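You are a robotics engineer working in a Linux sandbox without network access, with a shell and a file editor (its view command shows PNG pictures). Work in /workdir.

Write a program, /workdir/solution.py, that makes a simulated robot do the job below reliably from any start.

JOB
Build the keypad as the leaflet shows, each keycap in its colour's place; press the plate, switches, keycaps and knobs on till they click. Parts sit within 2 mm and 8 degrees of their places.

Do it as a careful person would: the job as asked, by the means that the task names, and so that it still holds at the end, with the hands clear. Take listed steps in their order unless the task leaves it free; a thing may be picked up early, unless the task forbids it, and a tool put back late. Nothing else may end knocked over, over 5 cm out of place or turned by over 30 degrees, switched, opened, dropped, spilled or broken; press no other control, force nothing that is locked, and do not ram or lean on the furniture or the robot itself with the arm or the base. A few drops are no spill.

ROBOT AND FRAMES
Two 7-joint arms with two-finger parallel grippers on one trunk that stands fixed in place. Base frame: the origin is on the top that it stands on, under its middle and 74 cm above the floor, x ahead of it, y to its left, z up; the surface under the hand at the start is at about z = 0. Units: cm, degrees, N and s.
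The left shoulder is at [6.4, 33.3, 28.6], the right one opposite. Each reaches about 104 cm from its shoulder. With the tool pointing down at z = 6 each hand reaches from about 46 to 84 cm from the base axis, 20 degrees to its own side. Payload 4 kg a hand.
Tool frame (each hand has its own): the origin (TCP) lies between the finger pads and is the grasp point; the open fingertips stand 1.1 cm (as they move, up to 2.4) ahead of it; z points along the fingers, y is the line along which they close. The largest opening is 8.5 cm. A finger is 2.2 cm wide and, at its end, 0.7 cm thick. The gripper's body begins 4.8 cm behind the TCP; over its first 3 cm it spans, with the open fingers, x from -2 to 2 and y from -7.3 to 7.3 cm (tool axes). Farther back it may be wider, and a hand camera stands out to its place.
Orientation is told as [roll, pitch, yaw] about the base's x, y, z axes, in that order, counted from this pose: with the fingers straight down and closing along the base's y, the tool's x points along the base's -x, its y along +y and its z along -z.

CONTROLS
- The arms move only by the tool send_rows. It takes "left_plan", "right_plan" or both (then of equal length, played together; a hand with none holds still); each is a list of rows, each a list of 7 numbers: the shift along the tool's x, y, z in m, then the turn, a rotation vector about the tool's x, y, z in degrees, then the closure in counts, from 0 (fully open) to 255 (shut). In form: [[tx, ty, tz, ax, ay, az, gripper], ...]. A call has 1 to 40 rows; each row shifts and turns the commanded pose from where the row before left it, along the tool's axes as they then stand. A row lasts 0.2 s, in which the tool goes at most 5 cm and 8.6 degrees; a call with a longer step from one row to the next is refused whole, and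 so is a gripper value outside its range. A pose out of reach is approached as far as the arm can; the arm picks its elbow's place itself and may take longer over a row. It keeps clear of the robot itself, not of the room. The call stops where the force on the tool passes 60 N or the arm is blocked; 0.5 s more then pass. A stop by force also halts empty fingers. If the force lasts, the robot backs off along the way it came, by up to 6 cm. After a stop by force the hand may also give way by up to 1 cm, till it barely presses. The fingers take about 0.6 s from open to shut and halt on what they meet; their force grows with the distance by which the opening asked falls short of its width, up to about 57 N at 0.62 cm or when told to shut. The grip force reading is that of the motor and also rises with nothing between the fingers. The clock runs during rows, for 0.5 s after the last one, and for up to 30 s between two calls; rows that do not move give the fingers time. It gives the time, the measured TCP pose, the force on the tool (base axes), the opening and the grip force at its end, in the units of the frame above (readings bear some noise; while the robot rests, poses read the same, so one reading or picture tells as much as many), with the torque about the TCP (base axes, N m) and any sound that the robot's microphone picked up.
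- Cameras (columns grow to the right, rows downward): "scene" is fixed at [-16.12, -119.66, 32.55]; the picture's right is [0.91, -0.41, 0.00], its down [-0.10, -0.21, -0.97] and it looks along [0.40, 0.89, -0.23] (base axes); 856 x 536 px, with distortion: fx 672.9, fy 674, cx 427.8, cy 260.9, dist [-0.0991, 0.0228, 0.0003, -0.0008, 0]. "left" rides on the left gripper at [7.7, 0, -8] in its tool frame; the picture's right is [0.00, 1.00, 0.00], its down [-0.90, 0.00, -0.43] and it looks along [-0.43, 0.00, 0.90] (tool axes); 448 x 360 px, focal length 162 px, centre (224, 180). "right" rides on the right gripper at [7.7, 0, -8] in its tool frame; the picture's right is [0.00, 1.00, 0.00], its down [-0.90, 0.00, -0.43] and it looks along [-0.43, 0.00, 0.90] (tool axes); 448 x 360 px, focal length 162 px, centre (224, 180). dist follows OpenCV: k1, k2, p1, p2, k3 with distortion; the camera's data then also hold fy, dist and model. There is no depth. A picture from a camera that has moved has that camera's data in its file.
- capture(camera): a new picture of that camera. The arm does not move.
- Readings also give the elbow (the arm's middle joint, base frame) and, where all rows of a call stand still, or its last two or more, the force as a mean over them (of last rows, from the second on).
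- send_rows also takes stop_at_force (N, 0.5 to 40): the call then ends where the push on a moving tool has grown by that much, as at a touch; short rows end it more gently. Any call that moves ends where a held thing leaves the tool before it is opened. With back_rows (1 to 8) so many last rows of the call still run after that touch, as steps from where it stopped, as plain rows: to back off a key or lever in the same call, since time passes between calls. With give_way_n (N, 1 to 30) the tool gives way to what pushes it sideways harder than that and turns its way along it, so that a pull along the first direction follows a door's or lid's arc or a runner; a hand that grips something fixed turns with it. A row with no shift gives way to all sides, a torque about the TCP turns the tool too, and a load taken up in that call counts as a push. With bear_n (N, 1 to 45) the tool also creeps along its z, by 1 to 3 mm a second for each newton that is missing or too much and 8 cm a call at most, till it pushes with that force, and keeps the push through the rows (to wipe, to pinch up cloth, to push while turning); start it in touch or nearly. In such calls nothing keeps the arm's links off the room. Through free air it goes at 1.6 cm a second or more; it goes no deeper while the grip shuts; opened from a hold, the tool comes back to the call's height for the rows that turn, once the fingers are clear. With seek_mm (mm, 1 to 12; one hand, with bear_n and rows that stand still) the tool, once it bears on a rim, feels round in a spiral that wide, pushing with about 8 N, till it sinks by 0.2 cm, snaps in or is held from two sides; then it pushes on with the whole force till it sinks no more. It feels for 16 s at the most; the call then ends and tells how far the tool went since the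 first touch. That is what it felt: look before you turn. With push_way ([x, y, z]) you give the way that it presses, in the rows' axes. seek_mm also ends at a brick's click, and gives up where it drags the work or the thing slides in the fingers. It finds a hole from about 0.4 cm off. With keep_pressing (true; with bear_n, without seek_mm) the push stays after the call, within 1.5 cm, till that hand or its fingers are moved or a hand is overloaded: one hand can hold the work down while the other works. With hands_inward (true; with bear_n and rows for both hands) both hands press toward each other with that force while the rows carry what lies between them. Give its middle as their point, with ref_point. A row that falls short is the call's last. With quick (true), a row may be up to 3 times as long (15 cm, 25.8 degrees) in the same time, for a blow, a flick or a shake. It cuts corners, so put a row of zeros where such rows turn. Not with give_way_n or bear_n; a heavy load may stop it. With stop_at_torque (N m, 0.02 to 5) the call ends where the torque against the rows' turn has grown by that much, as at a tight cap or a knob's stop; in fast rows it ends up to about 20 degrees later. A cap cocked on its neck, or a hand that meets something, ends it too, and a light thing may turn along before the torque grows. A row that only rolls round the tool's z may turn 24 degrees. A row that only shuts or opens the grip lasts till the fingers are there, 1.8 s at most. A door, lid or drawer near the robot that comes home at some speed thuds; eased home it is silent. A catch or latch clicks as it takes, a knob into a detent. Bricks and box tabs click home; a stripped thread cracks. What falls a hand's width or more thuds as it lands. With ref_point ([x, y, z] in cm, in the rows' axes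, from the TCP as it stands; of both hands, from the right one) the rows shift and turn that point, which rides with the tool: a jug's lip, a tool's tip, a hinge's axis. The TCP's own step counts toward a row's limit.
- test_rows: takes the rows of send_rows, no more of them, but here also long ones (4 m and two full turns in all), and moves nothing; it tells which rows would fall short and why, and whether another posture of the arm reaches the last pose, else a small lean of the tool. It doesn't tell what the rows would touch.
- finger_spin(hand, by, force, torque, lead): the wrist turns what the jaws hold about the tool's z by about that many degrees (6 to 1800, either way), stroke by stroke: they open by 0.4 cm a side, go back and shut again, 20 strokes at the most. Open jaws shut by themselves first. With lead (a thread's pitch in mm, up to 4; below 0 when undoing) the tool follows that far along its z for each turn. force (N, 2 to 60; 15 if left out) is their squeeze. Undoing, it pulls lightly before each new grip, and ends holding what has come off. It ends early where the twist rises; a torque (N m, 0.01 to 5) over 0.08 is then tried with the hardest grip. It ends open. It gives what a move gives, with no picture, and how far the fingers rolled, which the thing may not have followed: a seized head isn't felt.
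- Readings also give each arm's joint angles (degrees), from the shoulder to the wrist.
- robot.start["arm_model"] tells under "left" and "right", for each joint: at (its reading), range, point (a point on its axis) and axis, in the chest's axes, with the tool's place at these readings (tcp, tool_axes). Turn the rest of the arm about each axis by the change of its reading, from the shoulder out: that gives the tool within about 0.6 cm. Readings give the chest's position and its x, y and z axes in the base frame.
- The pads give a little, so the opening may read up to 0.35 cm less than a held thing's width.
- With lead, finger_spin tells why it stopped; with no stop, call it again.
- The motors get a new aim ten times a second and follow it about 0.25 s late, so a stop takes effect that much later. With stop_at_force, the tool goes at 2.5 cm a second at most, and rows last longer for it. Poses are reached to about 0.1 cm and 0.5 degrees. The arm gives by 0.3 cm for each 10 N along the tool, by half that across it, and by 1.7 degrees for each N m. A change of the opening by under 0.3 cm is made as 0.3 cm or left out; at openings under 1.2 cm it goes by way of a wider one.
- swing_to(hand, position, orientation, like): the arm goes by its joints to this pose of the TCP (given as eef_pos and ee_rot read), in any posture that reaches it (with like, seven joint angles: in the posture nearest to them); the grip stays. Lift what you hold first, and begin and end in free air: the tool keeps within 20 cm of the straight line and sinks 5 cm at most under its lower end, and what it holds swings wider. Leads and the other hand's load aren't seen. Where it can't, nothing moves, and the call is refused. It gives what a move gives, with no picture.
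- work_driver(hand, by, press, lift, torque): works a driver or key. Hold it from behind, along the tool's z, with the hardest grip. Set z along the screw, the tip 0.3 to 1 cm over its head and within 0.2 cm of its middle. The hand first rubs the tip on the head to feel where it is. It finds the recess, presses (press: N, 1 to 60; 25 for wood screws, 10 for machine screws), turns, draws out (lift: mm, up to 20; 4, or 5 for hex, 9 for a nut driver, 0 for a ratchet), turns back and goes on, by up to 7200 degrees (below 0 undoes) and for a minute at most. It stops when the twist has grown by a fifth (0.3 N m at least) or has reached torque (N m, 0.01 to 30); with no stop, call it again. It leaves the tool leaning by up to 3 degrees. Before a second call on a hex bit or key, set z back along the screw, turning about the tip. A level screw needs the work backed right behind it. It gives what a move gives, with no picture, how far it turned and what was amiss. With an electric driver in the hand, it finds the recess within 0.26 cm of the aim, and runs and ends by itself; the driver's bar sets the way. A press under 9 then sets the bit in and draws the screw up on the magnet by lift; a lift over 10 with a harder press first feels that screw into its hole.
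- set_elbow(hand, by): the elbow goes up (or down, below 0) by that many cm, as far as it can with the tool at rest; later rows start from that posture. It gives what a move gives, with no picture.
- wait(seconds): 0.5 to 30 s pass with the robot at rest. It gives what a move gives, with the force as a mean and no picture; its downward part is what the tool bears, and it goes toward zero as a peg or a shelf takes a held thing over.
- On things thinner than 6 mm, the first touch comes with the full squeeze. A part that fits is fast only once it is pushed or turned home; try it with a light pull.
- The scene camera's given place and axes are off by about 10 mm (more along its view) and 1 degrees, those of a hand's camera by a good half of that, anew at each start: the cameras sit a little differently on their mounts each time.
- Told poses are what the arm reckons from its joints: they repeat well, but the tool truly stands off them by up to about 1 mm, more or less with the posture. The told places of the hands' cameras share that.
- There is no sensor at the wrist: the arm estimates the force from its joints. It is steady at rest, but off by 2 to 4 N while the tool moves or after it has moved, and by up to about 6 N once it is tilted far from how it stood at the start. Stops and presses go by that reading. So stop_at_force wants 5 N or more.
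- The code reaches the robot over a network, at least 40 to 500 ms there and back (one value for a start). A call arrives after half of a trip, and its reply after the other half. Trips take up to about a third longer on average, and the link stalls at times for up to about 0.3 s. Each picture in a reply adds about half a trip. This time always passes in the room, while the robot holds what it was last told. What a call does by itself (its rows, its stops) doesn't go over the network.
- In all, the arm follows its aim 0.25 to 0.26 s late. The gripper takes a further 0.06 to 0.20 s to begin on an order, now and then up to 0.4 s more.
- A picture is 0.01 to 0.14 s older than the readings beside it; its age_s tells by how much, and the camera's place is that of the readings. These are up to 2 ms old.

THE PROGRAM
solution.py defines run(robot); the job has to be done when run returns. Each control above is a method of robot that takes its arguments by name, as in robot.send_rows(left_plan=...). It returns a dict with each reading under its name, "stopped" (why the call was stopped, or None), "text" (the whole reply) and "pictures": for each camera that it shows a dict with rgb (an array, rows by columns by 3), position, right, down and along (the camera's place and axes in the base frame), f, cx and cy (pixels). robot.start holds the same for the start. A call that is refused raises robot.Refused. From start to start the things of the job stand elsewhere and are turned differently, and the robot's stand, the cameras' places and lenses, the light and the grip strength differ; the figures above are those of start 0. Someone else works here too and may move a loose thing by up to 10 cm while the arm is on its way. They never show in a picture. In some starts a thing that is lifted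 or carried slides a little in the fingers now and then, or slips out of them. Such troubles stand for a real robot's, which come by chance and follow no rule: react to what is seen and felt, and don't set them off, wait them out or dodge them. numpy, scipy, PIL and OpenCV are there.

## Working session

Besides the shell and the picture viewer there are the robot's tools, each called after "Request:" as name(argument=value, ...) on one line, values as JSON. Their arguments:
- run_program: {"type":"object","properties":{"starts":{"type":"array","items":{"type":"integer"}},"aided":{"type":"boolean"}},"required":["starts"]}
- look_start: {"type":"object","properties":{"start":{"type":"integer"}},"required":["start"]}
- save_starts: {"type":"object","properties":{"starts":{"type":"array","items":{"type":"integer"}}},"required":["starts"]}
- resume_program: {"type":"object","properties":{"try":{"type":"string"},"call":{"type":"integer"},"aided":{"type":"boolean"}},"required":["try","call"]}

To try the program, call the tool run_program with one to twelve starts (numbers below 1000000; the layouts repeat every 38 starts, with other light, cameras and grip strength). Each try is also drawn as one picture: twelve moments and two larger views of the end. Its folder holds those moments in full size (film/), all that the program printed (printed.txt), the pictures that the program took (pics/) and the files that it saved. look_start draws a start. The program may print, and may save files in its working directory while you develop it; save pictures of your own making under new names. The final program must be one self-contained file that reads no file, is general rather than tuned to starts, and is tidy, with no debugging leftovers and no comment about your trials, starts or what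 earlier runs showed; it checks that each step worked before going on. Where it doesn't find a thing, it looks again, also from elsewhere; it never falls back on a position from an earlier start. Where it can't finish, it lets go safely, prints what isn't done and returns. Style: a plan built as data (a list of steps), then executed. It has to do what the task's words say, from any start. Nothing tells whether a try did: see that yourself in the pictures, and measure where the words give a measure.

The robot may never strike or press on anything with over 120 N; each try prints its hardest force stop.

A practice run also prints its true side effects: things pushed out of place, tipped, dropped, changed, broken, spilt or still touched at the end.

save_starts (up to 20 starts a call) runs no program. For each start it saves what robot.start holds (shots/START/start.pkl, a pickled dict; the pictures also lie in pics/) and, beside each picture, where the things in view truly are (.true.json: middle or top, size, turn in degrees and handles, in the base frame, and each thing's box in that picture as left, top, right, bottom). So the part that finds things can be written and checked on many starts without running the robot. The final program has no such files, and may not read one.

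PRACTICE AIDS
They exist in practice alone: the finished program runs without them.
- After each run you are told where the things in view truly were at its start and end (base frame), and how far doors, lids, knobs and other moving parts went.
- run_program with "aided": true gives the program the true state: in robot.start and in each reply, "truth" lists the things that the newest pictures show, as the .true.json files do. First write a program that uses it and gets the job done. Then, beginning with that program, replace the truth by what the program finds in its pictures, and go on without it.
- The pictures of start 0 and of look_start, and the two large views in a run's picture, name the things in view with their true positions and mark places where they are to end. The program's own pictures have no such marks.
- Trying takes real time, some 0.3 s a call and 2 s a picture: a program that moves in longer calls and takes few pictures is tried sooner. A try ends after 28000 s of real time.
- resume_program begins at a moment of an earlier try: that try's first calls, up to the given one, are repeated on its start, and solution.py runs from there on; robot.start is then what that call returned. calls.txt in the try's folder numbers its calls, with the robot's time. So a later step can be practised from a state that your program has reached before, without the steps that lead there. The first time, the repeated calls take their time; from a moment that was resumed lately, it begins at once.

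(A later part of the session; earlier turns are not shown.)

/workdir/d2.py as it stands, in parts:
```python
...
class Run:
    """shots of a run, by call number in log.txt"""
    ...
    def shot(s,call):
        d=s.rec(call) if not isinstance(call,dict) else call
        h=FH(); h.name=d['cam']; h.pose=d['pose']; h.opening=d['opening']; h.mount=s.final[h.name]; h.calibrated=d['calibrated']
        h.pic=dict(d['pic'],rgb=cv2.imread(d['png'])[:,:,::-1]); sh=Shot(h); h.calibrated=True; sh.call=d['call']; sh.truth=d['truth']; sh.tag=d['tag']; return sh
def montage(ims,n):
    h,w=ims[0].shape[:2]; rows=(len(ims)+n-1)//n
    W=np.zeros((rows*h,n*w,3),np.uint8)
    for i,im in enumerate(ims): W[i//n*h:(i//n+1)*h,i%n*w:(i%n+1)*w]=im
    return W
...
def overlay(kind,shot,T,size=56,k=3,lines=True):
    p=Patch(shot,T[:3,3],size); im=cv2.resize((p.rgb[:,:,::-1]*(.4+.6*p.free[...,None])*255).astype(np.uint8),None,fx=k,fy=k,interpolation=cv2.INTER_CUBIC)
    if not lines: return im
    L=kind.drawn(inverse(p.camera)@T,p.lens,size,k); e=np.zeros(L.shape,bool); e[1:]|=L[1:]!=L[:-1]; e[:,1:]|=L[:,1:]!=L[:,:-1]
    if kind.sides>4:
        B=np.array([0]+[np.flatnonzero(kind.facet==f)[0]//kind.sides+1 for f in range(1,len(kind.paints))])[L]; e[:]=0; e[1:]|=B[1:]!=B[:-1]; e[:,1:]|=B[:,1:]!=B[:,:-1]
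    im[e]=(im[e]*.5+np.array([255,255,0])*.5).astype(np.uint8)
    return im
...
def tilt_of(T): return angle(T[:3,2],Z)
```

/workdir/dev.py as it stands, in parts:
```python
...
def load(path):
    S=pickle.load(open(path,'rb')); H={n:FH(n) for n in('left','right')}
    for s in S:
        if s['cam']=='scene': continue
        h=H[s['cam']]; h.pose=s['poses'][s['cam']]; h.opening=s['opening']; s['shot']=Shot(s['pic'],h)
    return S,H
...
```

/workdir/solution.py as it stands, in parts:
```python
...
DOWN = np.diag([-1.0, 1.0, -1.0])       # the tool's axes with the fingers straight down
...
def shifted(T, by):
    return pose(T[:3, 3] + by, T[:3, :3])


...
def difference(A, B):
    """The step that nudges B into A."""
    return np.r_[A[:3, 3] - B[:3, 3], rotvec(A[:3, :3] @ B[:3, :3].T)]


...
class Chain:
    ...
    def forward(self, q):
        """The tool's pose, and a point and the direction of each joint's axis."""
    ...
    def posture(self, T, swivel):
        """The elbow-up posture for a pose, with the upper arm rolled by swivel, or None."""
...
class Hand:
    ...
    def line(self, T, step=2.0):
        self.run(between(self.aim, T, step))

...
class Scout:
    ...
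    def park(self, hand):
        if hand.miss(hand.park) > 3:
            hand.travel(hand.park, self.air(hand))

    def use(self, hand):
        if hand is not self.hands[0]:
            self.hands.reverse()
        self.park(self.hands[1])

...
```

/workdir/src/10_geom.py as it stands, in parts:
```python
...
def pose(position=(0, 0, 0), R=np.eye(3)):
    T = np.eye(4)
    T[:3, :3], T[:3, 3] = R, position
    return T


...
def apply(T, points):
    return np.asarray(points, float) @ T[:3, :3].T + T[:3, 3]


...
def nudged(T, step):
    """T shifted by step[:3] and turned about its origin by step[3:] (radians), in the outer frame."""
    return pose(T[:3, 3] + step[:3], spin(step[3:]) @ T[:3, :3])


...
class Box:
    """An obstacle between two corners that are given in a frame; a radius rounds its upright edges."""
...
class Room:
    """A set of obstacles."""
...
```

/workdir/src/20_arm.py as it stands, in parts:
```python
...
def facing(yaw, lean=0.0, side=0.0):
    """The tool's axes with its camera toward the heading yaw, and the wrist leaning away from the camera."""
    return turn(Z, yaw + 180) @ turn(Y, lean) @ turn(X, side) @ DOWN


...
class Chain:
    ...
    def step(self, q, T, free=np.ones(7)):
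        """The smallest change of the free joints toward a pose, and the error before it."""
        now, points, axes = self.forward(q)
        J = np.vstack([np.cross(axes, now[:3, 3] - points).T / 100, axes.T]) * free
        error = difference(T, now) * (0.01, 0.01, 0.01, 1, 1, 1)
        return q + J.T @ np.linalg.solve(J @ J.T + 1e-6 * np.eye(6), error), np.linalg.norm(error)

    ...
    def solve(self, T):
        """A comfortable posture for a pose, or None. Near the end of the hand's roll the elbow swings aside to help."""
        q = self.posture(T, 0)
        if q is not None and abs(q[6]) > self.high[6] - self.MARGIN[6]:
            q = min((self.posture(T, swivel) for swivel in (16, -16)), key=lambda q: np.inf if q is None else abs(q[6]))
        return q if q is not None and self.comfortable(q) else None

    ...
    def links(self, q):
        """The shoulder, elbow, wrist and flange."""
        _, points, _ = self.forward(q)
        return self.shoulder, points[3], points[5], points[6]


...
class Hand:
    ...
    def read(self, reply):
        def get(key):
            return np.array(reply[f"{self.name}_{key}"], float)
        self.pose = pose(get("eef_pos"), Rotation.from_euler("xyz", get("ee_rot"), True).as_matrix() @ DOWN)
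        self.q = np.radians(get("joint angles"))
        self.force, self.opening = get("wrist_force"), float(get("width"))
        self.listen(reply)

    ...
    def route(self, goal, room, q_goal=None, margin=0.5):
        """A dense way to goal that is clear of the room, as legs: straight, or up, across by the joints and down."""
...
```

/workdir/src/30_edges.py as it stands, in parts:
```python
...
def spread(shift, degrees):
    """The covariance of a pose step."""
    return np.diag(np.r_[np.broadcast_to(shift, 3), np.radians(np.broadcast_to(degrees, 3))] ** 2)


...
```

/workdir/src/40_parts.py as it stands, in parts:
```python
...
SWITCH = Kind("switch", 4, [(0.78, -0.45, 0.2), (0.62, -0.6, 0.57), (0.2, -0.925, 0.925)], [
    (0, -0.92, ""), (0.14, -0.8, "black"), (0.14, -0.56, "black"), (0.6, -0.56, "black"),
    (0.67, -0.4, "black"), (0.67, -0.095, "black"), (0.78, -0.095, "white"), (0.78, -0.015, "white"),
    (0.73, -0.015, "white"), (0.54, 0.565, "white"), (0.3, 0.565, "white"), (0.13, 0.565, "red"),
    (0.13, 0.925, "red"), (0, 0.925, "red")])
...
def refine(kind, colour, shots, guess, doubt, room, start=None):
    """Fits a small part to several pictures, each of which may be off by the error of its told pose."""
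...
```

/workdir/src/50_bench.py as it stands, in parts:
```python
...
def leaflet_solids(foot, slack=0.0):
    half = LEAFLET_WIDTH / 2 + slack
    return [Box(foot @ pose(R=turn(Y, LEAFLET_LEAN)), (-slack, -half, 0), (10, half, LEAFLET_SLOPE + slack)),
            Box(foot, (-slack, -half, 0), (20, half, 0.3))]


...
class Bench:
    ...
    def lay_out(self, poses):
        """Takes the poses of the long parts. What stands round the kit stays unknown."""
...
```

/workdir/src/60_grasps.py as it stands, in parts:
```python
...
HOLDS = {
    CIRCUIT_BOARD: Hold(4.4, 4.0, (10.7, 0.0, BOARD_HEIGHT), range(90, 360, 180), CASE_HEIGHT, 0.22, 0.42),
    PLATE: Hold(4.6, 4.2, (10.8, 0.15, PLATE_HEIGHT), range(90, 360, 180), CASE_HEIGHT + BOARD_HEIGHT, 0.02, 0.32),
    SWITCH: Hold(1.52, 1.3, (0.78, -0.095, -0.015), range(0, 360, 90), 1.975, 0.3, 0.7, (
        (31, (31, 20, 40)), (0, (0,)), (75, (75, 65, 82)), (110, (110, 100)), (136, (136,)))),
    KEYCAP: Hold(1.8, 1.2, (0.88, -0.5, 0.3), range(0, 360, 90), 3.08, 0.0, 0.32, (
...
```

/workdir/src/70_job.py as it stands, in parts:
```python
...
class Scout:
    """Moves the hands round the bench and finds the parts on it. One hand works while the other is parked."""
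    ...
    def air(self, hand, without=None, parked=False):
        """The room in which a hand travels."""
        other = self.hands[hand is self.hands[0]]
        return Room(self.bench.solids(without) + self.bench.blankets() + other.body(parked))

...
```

View /workdir/runs/021_start5/film.png

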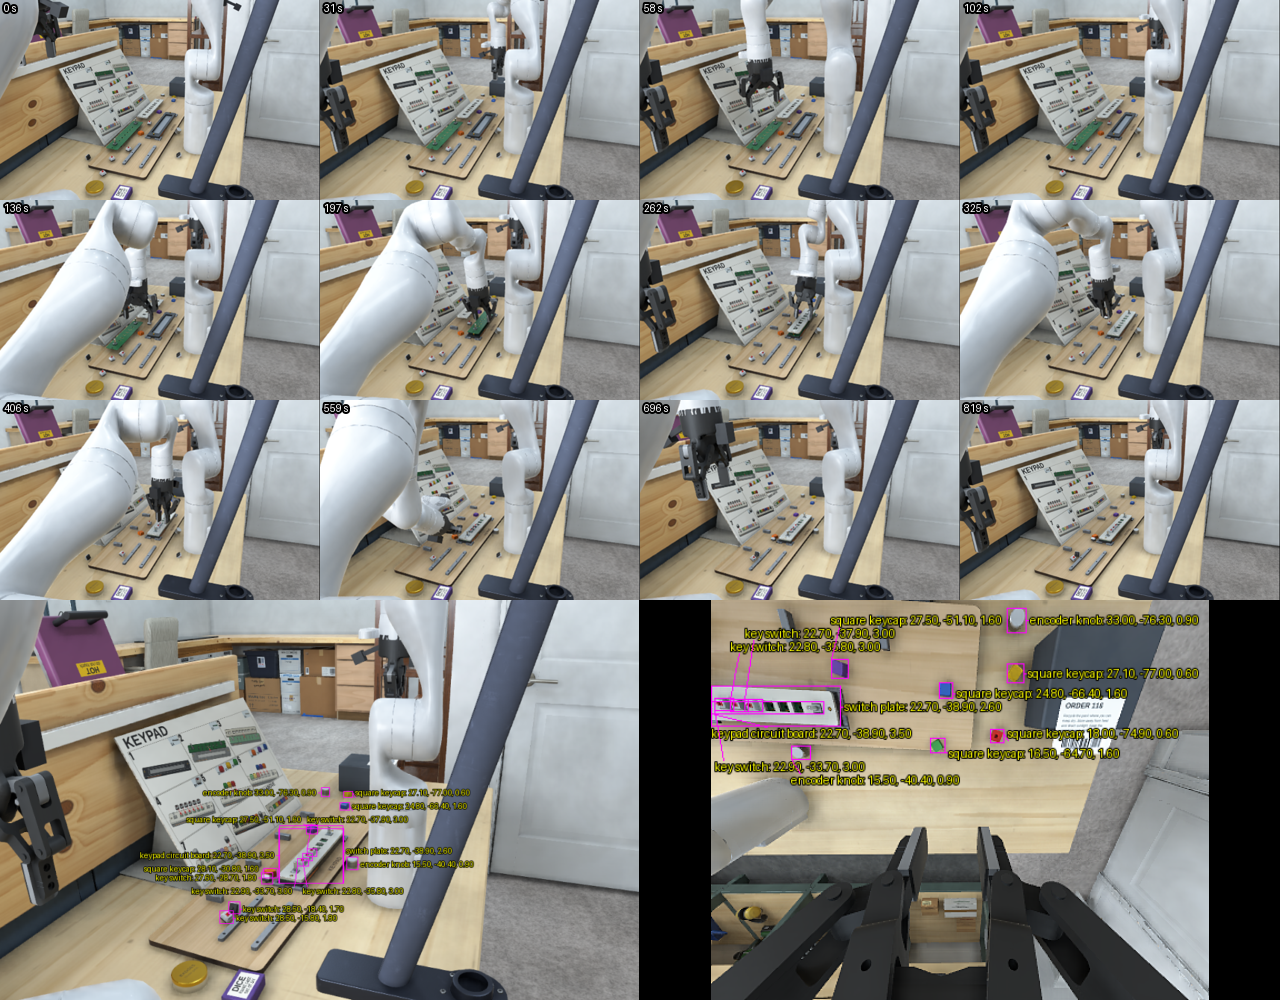

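```bash
cd /workdir && cat > t35.py <<'E'
exec(open('d2.py').read())
st=pickle.load(open('shots/5/start.pkl','rb'))
class R: start=st
sc=Scout(R); h=sc.hands[1]; sc.hands.reverse()
K=pose((21.7,-43,1)); sc.bench.lay_out({'case':K,'circuit board':K,'plate':K}); sc.bench.others=sc.bench.others[:1]; sc.bench.leaflet=leaflet_solids(pose((35.4,-43,0)),.3)
o=sc.hands[1]; o.pose=o.park; o.q=o.chain.solve(o.park)
A=pose((32.01,-17.66,6.5),facing(-91,-5,-1)); B=pose((27.54,-27.69,6.5),facing(-90,60))
h.aim=h.pose=A; h.q=h.chain.solve(A); print(np.degrees(h.q),np.degrees(h.chain.solve(B)))
legs=h.route(B,sc.air(h)); print([len(l) for l in legs])
q=h.q
for i,T in enumerate(sum(legs,[])):
    for _ in range(3): q,e=h.chain.step(q,T)
    if i%4==0: print(i,T[:3,3].round(1),np.degrees(q).round(),h.chain.links(q)[1].round(),h.chain.links(q)[2].round())
E
./py t35.py; ls runs/021_start5/film
```

```text
[64.38 51.53  0.   72.13  3.6  60.41 24.78] [  68.78   55.58   16.    115.08 -140.87   58.97  160.63]
[14, 19, 29, 15]
0 [ 32.  -17.7   8. ] [64. 50. -0. 71.  4. 62. 25.] [21.  4. 55.] [ 31. -20.  39.]
4 [ 32.  -17.7  13.8] [64. 46. -0. 68.  3. 70. 25.] [20.  6. 58.] [ 31. -20.  45.]
8 [ 32.  -17.7  19.7] [64. 43. -0. 63.  3. 78. 26.] [19.  7. 59.] [ 31. -20.  51.]
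12 [ 32.  -17.7  25.5] [64. 42. -0. 55.  3. 87. 26.] [19.  8. 60.] [ 31. -20.  56.]
16 [ 29.4 -19.2  26.3] [62. 41. -4. 56. -2. 86. 31.] [19.  9. 61.] [ 32. -19.  57.]
20 [ 26.2 -21.4  26.1] [58. 40. -9. 59. -9. 81. 36.] [21. 10. 61.] [ 33. -18.  56.]
24 [ 23.6 -23.8  26.8] [ 54.  39. -13.  63. -15.  75.  42.] [22. 12. 61.] [ 34. -17.  55.]
28 [ 21.8 -26.2  28.2] [ 50.  39. -18.  66. -22.  69.  47.] [23. 13. 61.] [ 35. -15.  54.]
32 [ 20.9 -28.6  30. ] [ 46.  39. -22.  70. -29.  62.  53.] [24. 15. 62.] [ 35. -14.  53.]
36 [ 19.3 -30.   30.7] [ 43.  38. -27.  76. -35.  54.  60.] [25. 16. 62.] [ 34. -13.  51.]
40 [ 18.6 -31.2  31.3] [ 40.  38. -31.  81. -40.  46.  68.] [26. 17. 62.] [ 33. -11.  50.]
44 [ 18.9 -32.   31.6] [ 37.  38. -36.  86. -46.  37.  77.] [27. 18. 62.] [ 32. -10.  48.]
48 [ 20.2 -32.3  31.4] [ 32.  39. -42.  92. -53.  27.  85.] [28. 20. 62.] [31. -8. 47.]
52 [ 22.  -31.9  30.7] [ 27.  41. -51.  97. -59.  16.  95.] [30. 22. 61.] [30. -6. 45.]
56 [ 24.4 -30.6  29.4] [ 20.  46. -64. 103. -62.  -1. 104.] [34. 24. 58.] [29. -4. 44.]
60 [ 26.9 -28.4  27.6] [ 15.  52. -73. 108. -57. -16. 103.] [38. 26. 55.] [28. -1. 43.]
64 [ 27.5 -27.7  24.1] [ 14.  58. -75. 111. -49. -24. 100.] [41. 25. 51.] [28. -1. 40.]
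68 [ 27.5 -27.7  18.2] [ 15.  69. -75. 114. -38. -31.  99.] [44. 24. 44.] [28. -1. 34.]
72 [ 27.5 -27.7  12.4] [ 16.  78. -74. 114. -29. -36.  99.] [46. 23. 38.] [28. -1. 28.]
76 [ 27.5 -27.7   6.5] [ 16.  87. -71. 113. -21. -38.  99.] [47. 22. 31.] [28. -1. 22.]
00_0s.png
01_31s.png
02_58s.png
03_102s.png
04_136s.png
05_197s.png
06_262s.png
07_325s.png
08_406s.png
09_559s.png
10_696s.png
11_819s.png
```

View /workdir/start0/pics/000_scene.png

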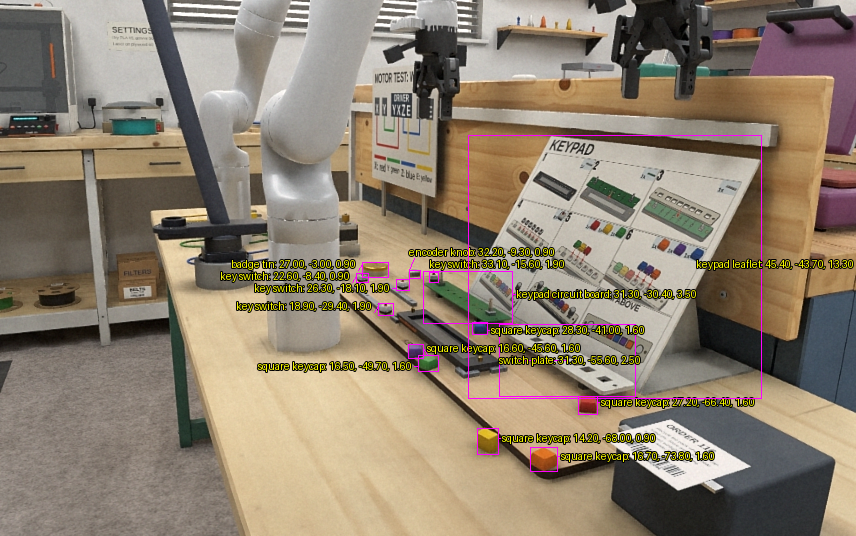

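```bash
cd /workdir && ./py - <<'E'
import pickle
st=pickle.load(open('shots/5/start.pkl','rb')); print(st['arm_model']['left']['range'])
E
cat > src/x7.py <<'E'

def run(robot):
    np.set_printoptions(precision=2, suppress=True, linewidth=200)
    sc = Scout(robot); rng = np.random.default_rng(0); out = []
    for hand in sc.hands:
        x, y, z = hand.aim[:3, 3]
        hand.line(pose((min(x, 33), y, max(z, 26)), hand.aim[:3, :3]), 3.0)
    R, L = sc.hands
    sc.park(R); sc.use(L)
    t = robot.wait(seconds=0.5)['t']
    def swing(h, q, show=False):
        nonlocal t
        T = h.chain.forward(q)[0]; q0 = h.q
        try: r = robot.swing_to(hand=h.name, position=T[:3, 3].tolist(), orientation=Rotation.from_matrix(T[:3, :3] @ DOWN).as_euler('xyz', True).tolist(), like=np.degrees(q).tolist())
        except robot.Refused as e: print('refused', e); return
        h.read(r); h.aim = T
        print('dq %.0f dist %.0f dt %.1f' % (np.degrees(np.abs(q - q0).max()), np.linalg.norm(T[:3, 3] - h.chain.forward(q0)[0][:3, 3]), r['t'] - t), 'qerr %.1f' % np.degrees(np.abs(h.q - q).max()), 'err', (difference(h.pose, T) * (1, 1, 1, 57, 57, 57)), r['stopped']); t = r['t']
        if show: print(r['text'][:260])
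    def flip(q):
        q = q.copy(); q[5] *= -1; q[[4, 6]] = (q[[4, 6]] + 2 * np.pi) % (2 * np.pi) - np.pi; return q
    swing(L, L.chain.solve(pose((29, -10, 26), facing(0))), True)
    swing(L, L.chain.solve(pose((29, -11, 26), facing(5))))
    swing(L, L.chain.solve(pose((29, -17, 24), facing(-90))))
    swing(L, flip(L.chain.solve(pose((27, -27, 24), facing(-90, 60)))))
    swing(L, L.chain.solve(pose((29, -17, 24), facing(-90))))
    swing(L, L.chain.solve(pose((29, -17, 24), facing(90))))
    swing(L, L.chain.solve(pose((29, -17, 24), facing(140))))
    swing(L, L.chain.solve(pose((29, -17, 24), facing(-90))))
    swing(L, L.chain.posture(pose((29, -17, 24), facing(-90)), 25))
    swing(L, L.chain.solve(pose((27, -32, 24), facing(-90, 20))))
    L.line(shifted(L.aim, -1 * Z)); print(difference(L.pose, L.aim))
    swing(L, L.chain.solve(L.park))
    for y, yaw in ((-60, 90), (-45, 90), (-20, 0), (-10, 90), (-43, -90)):
        q = R.chain.solve(pose((27, y, 26), facing(yaw, 15)))
        if q is not None: swing(R, q)
E
cat src/[0-9][0-9]_*.py src/x7.py > solution.py
```

```text
[[-175.0, 175.0], [-126.0, 126.0], [-175.0, 175.0], [2.0, 145.0], [-175.0, 175.0], [-117.0, 117.0], [-175.0, 175.0]]
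```

Request:
run_program(starts=[7], aided=true)

```text
start 7: the program ran to its end; ended at 118 s after 22 calls; force stops 0; side effects: none; picture: runs/022_start7/film.png
truly, at the start (base frame, cm): keypad circuit board middle [31.3, -30.4, 3.5], turned -90.0 degrees; switch plate middle [31.3, -55.6, 2.5], turned -90.0 degrees; key switch middle [34.0, -9.4, 0.9], turned -18.0 degrees; key switch middle [25.9, -26.0, 1.9], turned 53.0 degrees; key switch middle [16.8, -44.5, 1.9], turned 77.0 degrees; key switch middle [28.1, -15.5, 1.9], turned -141.0 degrees; key switch middle [27.2, -11.7, 1.9], turned -149.0 degrees; key switch middle [12.1, -49.0, 0.7], turned 60.0 degrees; square keycap middle [28.7, -74.7, 1.6], turned 41.0 degrees; square keycap middle [27.6, -60.3, 1.6], turned 147.0 degrees; square keycap middle [32.8, -72.8, 1.6], turned -29.0 degrees; square keycap middle [28.5, -69.2, 1.6], turned -96.0 degrees; square keycap middle [24.0, -73.4, 1.6], turned 160.0 degrees; square keycap middle [18.4, -71.2, 1.6], turned 28.0 degrees; encoder knob middle [20.2, -13.5, 1.9], turned 84.0 degrees; encoder knob middle [36.1, -66.9, 0.9], turned 18.0 degrees
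truly, at the end (base frame, cm): keypad circuit board middle [31.3, -30.4, 3.5], turned -90.0 degrees; switch plate middle [31.3, -55.6, 2.5], turned -90.0 degrees; key switch middle [34.0, -9.4, 0.9], turned -18.0 degrees; key switch middle [25.9, -26.0, 1.9], turned 53.0 degrees; key switch middle [16.8, -44.5, 1.9], turned 77.0 degrees; key switch middle [28.1, -15.5, 1.9], turned -141.0 degrees; key switch middle [27.2, -11.7, 1.9], turned -149.0 degrees; key switch middle [12.1, -49.0, 0.7], turned 60.0 degrees; square keycap middle [28.7, -74.7, 1.6], turned 41.0 degrees; square keycap middle [27.6, -60.3, 1.6], turned 147.0 degrees; square keycap middle [32.8, -72.8, 1.6], turned -29.0 degrees; square keycap middle [28.5, -69.2, 1.6], turned -96.0 degrees; square keycap middle [24.0, -73.4, 1.6], turned 160.0 degrees; square keycap middle [18.4, -71.2, 1.6], turned 28.0 degrees; encoder knob middle [20.2, -13.5, 1.9], turned 84.0 degrees; encoder knob middle [36.1, -66.9, 0.9], turned 18.0 degrees
dq 189 dist 11 dt 10.2 qerr 0.6 err [ 0.02 -0.02 -0.02 -0.1   0.1  -0.1 ] None
t: 21.8
left_eef_pos: [29.02, -10.02, 25.98]
left_ee_rot: [0.1, -0.1, 179.9]
left_wrist_force: [-0.5, 0.9, 0.8]
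left_ft_torque: [-0.22, 0.08, 0.05]
left_width: 8.51
left_grip_force: 0.0
left_joint angles: [62.0, 26.5, 0.6, 80.8, -0.4, 72.8, -61.3]
left_elbow: 
dq 6 dist 1 dt 1.0 qerr 1.7 err [-0.05 -0.    0.   -0.1  -0.01  0.  ] None
dq 91 dist 6 dt 5.3 qerr 2.4 err [ 0.01 -0.   -0.04  0.1  -0.   -0.3 ] None
dq 109 dist 10 dt 6.3 qerr 3.5 err [ 0.01 -0.01 -0.01  0.1  -0.15  0.06] None
dq 108 dist 10 dt 6.1 qerr 1.5 err [ 0.05  0.03  0.01 -0.1  -0.2   0.1 ] None
dq 179 dist 0 dt 9.8 qerr 1.2 err [ 0.04 -0.01 -0.03 -0.   -0.2  -0.1 ] None
dq 310 dist 0 dt 16.2 qerr 3.1 err [ 0.06 -0.   -0.03 -0.15  0.13  0.2 ] None
dq 129 dist 0 dt 7.2 qerr 0.8 err [ 0.   -0.01 -0.01 -0.1   0.2  -0.1 ] None
dq 26 dist 0 dt 1.8 qerr 3.3 err [ 0.01  0.01  0.01  0.2  -0.1  -0.1 ] None
dq 22 dist 15 dt 1.8 qerr 1.3 err [ 0.04 -0.03 -0.05 -0.1  -0.09  0.23] None
[-0.01  0.01  0.03 -0.   -0.    0.  ]
dq 148 dist 49 dt 9.1 qerr 6.5 err [-0.04  0.04 -0.02  0.2  -0.1  -0.1 ] None
dq 79 dist 15 dt 4.7 qerr 0.2 err [-0.01 -0.04  0.01  0.1  -0.   -0.1 ] None
dq 19 dist 15 dt 1.8 qerr 5.9 err [-0.02  0.03  0.02  0.1  -0.   -0.2 ] None
dq 189 dist 25 dt 10.2 qerr 0.1 err [ 0.01 -0.   -0.02 -0.19 -0.    0.05] None
dq 114 dist 10 dt 6.5 qerr 2.3 err [ 0.02  0.03 -0.03 -0.1   0.19  0.15] None
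dq 155 dist 33 dt 8.5 qerr 0.3 err [ 0.    0.03  0.06  0.   -0.1   0.13] None
```

```bash
cd /workdir && grep -m1 take_stock runs/021_start3/log.txt | cut -c1-420; grep "inspect = False\|take_stock" runs/021_start3/log.txt | sed -n 2,6p | cut -c1-330; echo; n=$(grep -m1 "switch at +5.2" runs/021_start6/log.txt | awk '{print $1}'); ./lg 021_start6 $n $((n+36)); n=$(grep -m1 "green keycap" runs/021_start6/log.txt | awk '{print $1}');  ./lg 021_start6 $((n+15)) $((n+42))
```

```text
  70  138.4   take_stock = ci[ 31 -30   0] pl[ 31 -56   0] sw[ 26 -29   8] orange[ 29 -40  12] purple[ 27 -45   1] sw[ 17 -26   2] kn[ 21 -63   1] kn[ 21 -24   7] sw[ 17 -45   1] red[ 24 -77   2] yellow[ 17 -48   1] blue[ 17 -76  47] kn[ 23 -10  36] green[ 13 -56 180] sw[17 -8  5] sw[ 38 -11 113] (55s)
 394  730.9     take_stock = orange[ 29 -40  12] purple[ 27 -45   1] kn[ 21 -63   1] kn[ 21 -24   7] red[ 24 -77   2] yellow[ 17 -48   1] blue[ 17 -76  47] kn[ 23 -10  36] green[ 13 -56 180] yellow?[25 -2  0] yellow?[28 -4  0] yellow?[28 -2  0] (14s)
 400  755.1    inspect = False left [27.78 -1.54  1.65] t0 y0 (8s)
 406  768.9    inspect = False left [25.28 -2.04  1.15] t0 y0 (8s)
 413  787.1    inspect = False left [28.29 -4.03  1.15] t0 y0 (8s)
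 478  903.5     take_stock = orange[ 29 -40  12] purple[ 27 -45   1] kn[ 21 -63   1] kn[ 21 -24   7] red[ 24 -77   2] yellow[ 17 -48   1] blue[ 17 -76  47] kn[ 23 -10  36] green[ 13 -56 180] ?[ 29 -79   0] ?[ 22 -79   0] kn[ 19 -83   7] kn[ 15 -90  94] (13s)

 131 298.0 fit =========== switch at +5.2
 136 309.5 inspect = True right [26.48 -8.62 0.92] t0 y57 err [-0.02 -0.02 0.02] t0 y-33.0 
 136 309.5 take left open 2.6 [26.41 -8.72 3.13] y57 l10 s0 -> [21.69 -37.56 5.18] y-90 l10 s0 SEAT
 140 323.2 measure = [26.53 -8.62 0.92] t1 y56 err [0.03 -0.02 0.02] t0 y-33.0 | moved [0.05 -0. -0. 0.59 -1.03 -1.04] | gains [3. 1.3] 
 142 328.0 feel = False off [0.02 0.07 0.01] F [-1.4 0.6 1.8] w 2.53 
 144 331.1 take = opening 1.56 
 149 340.8 measure = [26.2 -37.73 6.41] t1 y-90 err [-0. 0.07 0.02] t1 y-179.0 | moved [-0.01 -0.04 -0.03 -0.47 0.2 -0.15] | gains [1.9 0.6] 
 149 340.8 sight_keypad = [21.74 -42.97 1.03] y0.13 match 0.92 
 152 347.9 feel = False off [-0.03 0. 0.2 ] F [-0.4 0.5 2.8] w 1.56 
 156 352.5 sight_keypad = [21.75 -42.99 1.02] y-0.00 match 1.00 
 156 352.5 measure = [21.74 -37.77 3.18] t3 y-91 err [0.04 0.03 -0.01] t0 y179.0 | moved [0. -0.06 -0.02 -3.17 1.14 -0.9 ] | gains [2.2 2.1] 
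 156 352.5 press_with_fingertips 
 160 359.5 feel = False off [0.03 -0.09 0.24] F [-0.3 1.3 4.2] w 0.00 
 161 361.5 ! send_rows heard: snap
 161 361.5 bear = 10 {} tip [21.75 -38.62 3.98] F [-0.7 4.6 9.9] w 0.00 
 163 364.9 fit =========== switch at +3.2
```

```bash
cd /workdir && n=$(grep -m1 "== green keycap" runs/021_start6/log.txt | awk '{print $1}'); grep -n "fit ====" runs/021_start6/log.txt | sed -n 9,10p | cut -c1-80; awk '/== .*keycap at \+5.2/{f=1} /== .*keycap at \+3.2/{f=0} f' runs/021_start6/log.txt | tail -14 | sed 's/  */ /g' | cut -c1-170; ./py - <<'E'
exec(open('d2.py').read())
r=Run('021_start6')
last=None
for d in r.S:
    t=[t['centre'][2] for t in d['truth'] if t['name']=='key switch' and abs(t['centre'][0]-21.7)<.3 and abs(t['centre'][1]+37.8)<.3]
    c=[t['centre'][2] for t in d['truth'] if t['name']=='square keycap' and abs(t['centre'][0]-21.7)<.3 and abs(t['centre'][1]+37.8)<.3]
    if t and (t,c)!=last: print(d['call'],d['tag'],t,c); last=(t,c)
E
```

```text
203: 408  876.0  fit =========== green keycap at +5.2
228: 498 1062.9  fit =========== yellow keycap at +3.2
 485 1040.7 sight_keypad = [ 21.76 -42.94 1.03] y0.14 match 1.00 
 488 1047.0 feel = False off [ 0.01 -0.05 0.13] F [-0.2 1.8 3.5] w 1.79 
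 489 1049.0 bear = 10 {} tip [ 21.75 -38.61 4.19] F [-0.9 5.5 10.5] w 1.79 
 490 1050.9 bear = 16 {} tip [ 21.75 -38.62 4.18] F [-1.6 8.3 15.6] w 1.79 
 491 1052.9 bear = 23 {} tip [ 21.75 -38.65 4.16] F [-1.9 10.5 22.7] w 1.79 
 492 1054.9 bear = 31 {} tip [ 21.76 -38.68 4.13] F [-2.8 15.1 30.2] w 1.79 
 493 1056.8 ! send_rows heard: snap
 493 1056.8 bear = 38 {} tip [ 21.78 -38.86 3.2 ] F [-3.9 17. 38.2] w 1.79 
 494 1058.8 ! send_rows heard: pop
 494 1058.8 bear = 1.5 {} tip [ 21.73 -38.79 3.3 ] F [ 0.6 -2.5 2.2] w 1.79 
 494 1058.8 let_go let go
 498 1062.9 sight_keypad = [ 21.76 -42.96 1.02] y0.01 match 0.98 
 498 1062.9 measure = [ 21.75 -37.69 4.1 ] t2 y-90 TRUE err [ 0.05 0.11 -0.11] t0 y179.0 | moved [ 0. -0.01 -0. -1.95 -0.93 -0.48] | gains [3.5 3. ] 
 498 1062.9 fit = True (13s)
156 let go [3.2] []
166 inspect switch [ 29.84 -11.28   1.96] [3.0] []
498 let go [3.2] [4.2]
```

```bash
cd /workdir && t(){ n=$(grep -m1 "$2" runs/$1/log.txt | awk '{print $1}'); echo "--- $1"; ./lg $1 $((n-$3)) $((n+$4)) ${5:-170}; }; t 021_start4 "doesn't go in" 30 0; t 021_start4 "no free way" 3 0;  t 021_start23 "arm falls short" 4 0 220; t 021_start6 "knob isn't" 8 0; t 021_start1 "left the tool" 6 22
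```

```text
--- 021_start4
 483 940.3 measure = [26.23 -41.95 6.36] t3 y90 err [0.03 0.05 0.25] t15 y90.0 | moved [-0. 0.02 -0.01 -2.89 0.07 0.19] | gains [2. 2.] 
 483 940.3 sight_keypad = [21.78 -43.04 1.04] y-0.06 match 1.00 
 489 948.9 feel = True off [0.01 0.08 0.51] F [1.2 1.1 -0.3] w 1.81 
 490 960.1 ! send_rows stopped in row 6 (right hand): it sank and bears again, or is held from two sides; the commanded pose is now t the right tool went since the first 
 490 960.1 bear = 10 {'seek_mm': 3} tip [21.63 -41.42 4.22] F [3.5 -0.4 1.2] w 1.81 
 493 962.5 measure = [26.29 -41.99 6.3 ] t2 y90 err [-0.01 0.01 0.19] t11 y90.0 | moved [-0. -0. 0. -1.65 -0.24 -0.36] | gains [2. 1.9] 
 493 962.5 sight_keypad = [21.67 -43.08 1.02] y-0.01 match 1.00 
 496 967.7 feel = True off [0. 0.05 0.47] F [2.2 0.3 -0.1] w 1.81 
 497 984.9 ! send_rows the right tool went since the first touch: [0.1, 0.11, -0.02]
 497 984.9 bear = 10 {'seek_mm': 3} tip [21.74 -41.31 4.26] F [6.1 0.3 8. ] w 1.81 
 501 989.0 measure = [26.13 -41.98 6.28] t0 y90 err [0.03 0.02 0.17] t9 y90.0 | moved [-0. 0. -0. 0.22 -0.09 -0.08] | gains [1.8 1.8] 
 501 989.0 sight_keypad = [21.77 -42.93 1.03] y-0.16 match 0.91 
 506 996.4 feel = True off [0.01 0.02 0.48] F [2.4 -1.4 -1.4] w 1.81 
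 507 1003.9 ! send_rows stopped in row 6 (right hand): it sank and bears again, or is held from two sides; the commanded pose is now t the right tool went since the first
 507 1003.9 bear = 10 {'seek_mm': 3} tip [21.82 -41.34 4.26] F [0.9 -1.6 1.5] w 1.81 
 508 1005.0 TROUBLE in insert the keycap doesn't go in 
 508 1005.0 recover 
--- 021_start4
 643 1256.3 feel = False off [-0. -0.06 -0.01] F [0.5 -0.2 -1. ] w 3.08 
 645 1258.8 take = opening 2.00 
 645 1258.8 route = NONE to [26.4 -35.06 8.34] y120 l25 s-0 
 645 1258.8 TROUBLE in travel the right hand finds no free way 
 645 1258.8 recover 
--- 021_start23
 237 479.0 measure = [16.53 -40.13 1.92] t1 y-115 err [0.03 0.07 0.02] t0 y-114.0 | moved [0.01 -0.02 -0. -0.21 -1.11 -1.19] | gains [1.5 1.8] 
 239 481.5 ! send_rows left hand out of reach, approached as far as the arm can: row 1 (row 1: the arm would meet the robot's body; short by 0.4 cm and 1.0 degrees)
 239 481.5 TROUBLE in reach the left arm falls short 
 239 481.5 recover 
--- 021_start6
 689 1455.1 inspect = True right [28.52 -76.1 2.01] t10 y-0 err [0.02 0.9 1.1 ] t0 y82.0 
 689 1455.1 take right open 3.0 [28.58 -75.97 3.69] y-115 l10 s0 -> [21.69 -51.61 6.03] y90 l20 s0 SEAT
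 692 1464.5 TROUBLE in measure the knob isn't where it should be gains [-2. 1.]
 692 1464.5 recover 
--- 021_start1
 659 1288.2 feel = False off [-0.01 0.02 0.03] F [-1.2 -0.5 1.5] w 2.88 
 661 1291.4 take = opening 1.80 
 664 1298.7 ! send_rows stopped in row 7 (right hand): the held thing left the tool; the commanded pose is now the measured one
 664 1298.7 TROUBLE in travel stopped in row 7 (right hand): the held thing left the tool; the commanded pose is now the measured one 
 664 1298.7 recover 
 675 1312.8 search_round search [27.32 -51.87 0.55]
 685 1323.6 take_stock = kn[21 -73 1] kn[33 -10 91] orange[26 -53 103] ?[22 -78 0] ?[29 -79 0] (4s)
 685 1323.6 inspect = False right [27.32 -51.87 0.55] t0 y-81 err [1.62 1.63 -1.66] t102 y156.0 (7s)
```

```bash
cd /workdir && cat > t36.py <<'E'
exec(open('d2.py').read())
NAMES = {'switch': 'key switch', 'keycap': 'square keycap', 'knob': 'encoder knob', 'plate': 'switch plate', 'circuit board': 'keypad circuit board'}
KIND={k.name:k for k in HOLDS}
def cases(pattern,tag='beside'):
    for f in sorted(glob.glob('runs/'+pattern)):
        r=Run(f[5:])
        for d in r.S:
            if d['tag']!=tag or 'measures' not in d: continue
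            m=d['measures'][0]; k=KIND[m['kind']]; c=apply(m['guess'],Z*(k.points[:,2].max()+k.points[:,2].min())/2)
            T=[t for t in d['truth'] if t['name']==NAMES[m['kind']]]
            if T: yield r,d,m,k,c,min(T,key=lambda t:np.linalg.norm(c-t['centre']))
if __name__=='__main__':
  E={}
  for r,d,m,k,c,t in cases(sys.argv[1]):
    e=(t['centre']-c); el=e@d['pose'][:3,:3]; E.setdefault((k.name,d['cam']),[]).append(np.r_[el,t['tilt']])
    if t['tilt']>4 or np.linalg.norm(e)>.2: print(r.dir[5:],d['call'],k.name,d['cam'],'true-guess',e,'tool',el,'tilt',t['tilt'],'guess tilt %.0f'%tilt_of(m['guess']),'lean %.0f'%tilt_of(d['pose']@pose(R=DOWN)))
  for k,v in sorted(E.items()): print(k,len(v),np.median(v,0),np.percentile(np.abs(v),80,0))
  print(t)
E
./py t36.py '021*'
```

```text
021_start1 210 switch left true-guess [-0.03 -0.08  0.25] tool [ 0.12  0.03 -0.24] tilt 2 guess tilt 0 lean 10
021_start1 244 switch right true-guess [0.03 0.04 0.32] tool [ 0.14  0.03 -0.29] tilt 2 guess tilt 0 lean 20
021_start2 174 switch left true-guess [ 0.01 -0.21  0.14] tool [ 0.24 -0.01 -0.04] tilt 5 guess tilt 0 lean 25
021_start3 84 circuit board left true-guess [-0.01  0.03 -0.22] tool [-0.08  0.01  0.21] tilt 1 guess tilt 0 lean 15
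021_start4 123 plate right true-guess [ 0.02 -0.05 -0.33] tool [-0.16  0.02  0.3 ] tilt 3 guess tilt 0 lean 20
021_start4 483 keycap right true-guess [-0.03 -0.03 -0.26] tool [-0.16 -0.03  0.22] tilt 15 guess tilt 0 lean 30
021_start4 493 keycap right true-guess [ 0.01 -0.01 -0.19] tool [-0.12  0.01  0.16] tilt 11 guess tilt 0 lean 33
021_start4 501 keycap right true-guess [-0.03 -0.01 -0.17] tool [-0.11 -0.03  0.13] tilt 9 guess tilt 0 lean 35
021_start6 317 switch right true-guess [ 0.02 -0.06  0.01] tool [-0.05  0.02 -0.02] tilt 5 guess tilt 0 lean 15
('circuit board', 'left') 8 [ 0.   -0.02  0.04  1.  ] [0.1  0.07 0.12 2.  ]
('keycap', 'left') 4 [ 0.1   0.04 -0.03  0.  ] [0.12 0.06 0.08 0.4 ]
('keycap', 'right') 29 [ 0.02  0.01 -0.    1.  ] [0.07 0.04 0.06 1.  ]
('knob', 'right') 10 [ 0.01 -0.    0.01  1.  ] [0.05 0.02 0.03 1.  ]
('plate', 'right') 9 [-0.02 -0.    0.03  0.  ] [0.07 0.03 0.06 1.4 ]
('switch', 'left') 29 [ 0.06 -0.   -0.01  1.  ] [0.13 0.05 0.07 2.  ]
('switch', 'right') 14 [ 0.05 -0.01 -0.02  2.  ] [0.06 0.05 0.09 2.  ]
{'name': 'encoder knob', 'centre': [26.3, -51.2, 6.6], 'size': [2.0, 2.0, 1.7], 'yaw': 96.0, 'tilt': 1, 'foot_top_z': [5.7, 7.5]}
```

```bash
cd /workdir && cat > t37.py <<'E'
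__name__='x'; exec(open('t36.py').read())
def room_of(m):
    return Room([Box(p,-h,h,r) for p,h,r in m['blinds']])
ims=[]; out={}
for r,d,m,k,c,t in cases('021*'):
    if k.long: continue
    s=r.shot(d); room=room_of(m); A=np.kron(np.eye(2),d['pose'][:3,:3])
    doubt=A@spread((0.05,0.03,0.05),(3 if k is SWITCH else 1.5,1,1))@A.T+spread((0,0,.15),0)
    fits=[]
    for a in (0,-12,12):
        g=nudged(m['guess'],np.r_[0,0,0,d['pose'][:3,1]*np.radians(a)])
        dd=doubt+A@spread(0,(0,8,0))@A.T
        fits.append(refine(k,m['colour'],[s],m['guess'],dd,room,g))
    f0=refine(k,m['colour'],[s],m['guess'],doubt,room)
    rot=[np.degrees(difference(f.pose,m['guess'])[3:]@d['pose'][:3,1]) for f in fits]
    b=int(np.argmax([f.score for f in fits]))
    out.setdefault(k.name,[]).append((t['tilt'],rot[b],fits[b].score-f0.score,f0.score))
    if t['tilt']>4 or abs(rot[b])>5:
        print(r.dir[5:],d['call'],k.name,t['tilt'],np.round(rot),np.array([f.score for f in fits]),'%.1f'%f0.score)
        if len(ims)<12: ims+=[overlay(k,s,f0.pose,48,4,False),overlay(k,s,fits[b].pose,48,4)]
for k,v in out.items(): v=np.array(v); print(k,np.percentile(np.abs(v[:,1]),[50,80,95]),np.percentile(v[:,3],[0,10,50]))
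cv2.imwrite('tmp/a.png',montage(ims,6))
E
./py t37.py
```

```text
021_start1 148 switch 1 [-13.  -6.  -8.] [1.91 1.87 1.86] 2.2
021_start1 488 keycap 0 [5. 5. 5.] [4.69 4.65 4.69] 4.5
021_start1 721 keycap 0 [5. 3. 6.] [4.42 4.28 4.44] 4.4
021_start2 174 switch 5 [4. 4. 3.] [4.16 4.17 4.23] 3.9
021_start23 184 switch 1 [-8. -8. -9.] [2.53 2.52 2.5 ] 2.2
021_start23 300 switch 1 [4. 4. 5.] [3.   3.   3.06] 3.1
021_start3 179 switch 2 [6. 6. 6.] [3.87 3.85 3.85] 3.8
021_start3 252 switch 2 [-5. -5. -5.] [3.19 3.23 3.33] 3.1
021_start4 202 switch 1 [7. 7. 7.] [2.62 2.62 2.6 ] 2.7
021_start4 483 keycap 15 [-4. -7. -7.] [3.64 3.8  3.77] 3.6
021_start4 493 keycap 11 [-1. -0. -1.] [3.72 3.62 3.81] 3.9
021_start4 501 keycap 9 [-1. -4. -1.] [3.66 3.63 3.55] 3.7
021_start5 210 switch 1 [-8. -7. -6.] [2.99 2.86 2.66] 3.1
021_start6 317 switch 5 [-2. -2. -2.] [3.53 3.54 3.53] 3.5
021_start7 596 keycap 1 [ 6.  6. 28.] [3.79 3.8  4.32] 4.0
switch [2.51 4.19 7.92] [2.09 2.35 3.3 ]
keycap [3.01 4.12 6.27] [3.59 3.77 4.3 ]
knob [1.46 1.83 2.12] [4.45 4.73 5.03]
```

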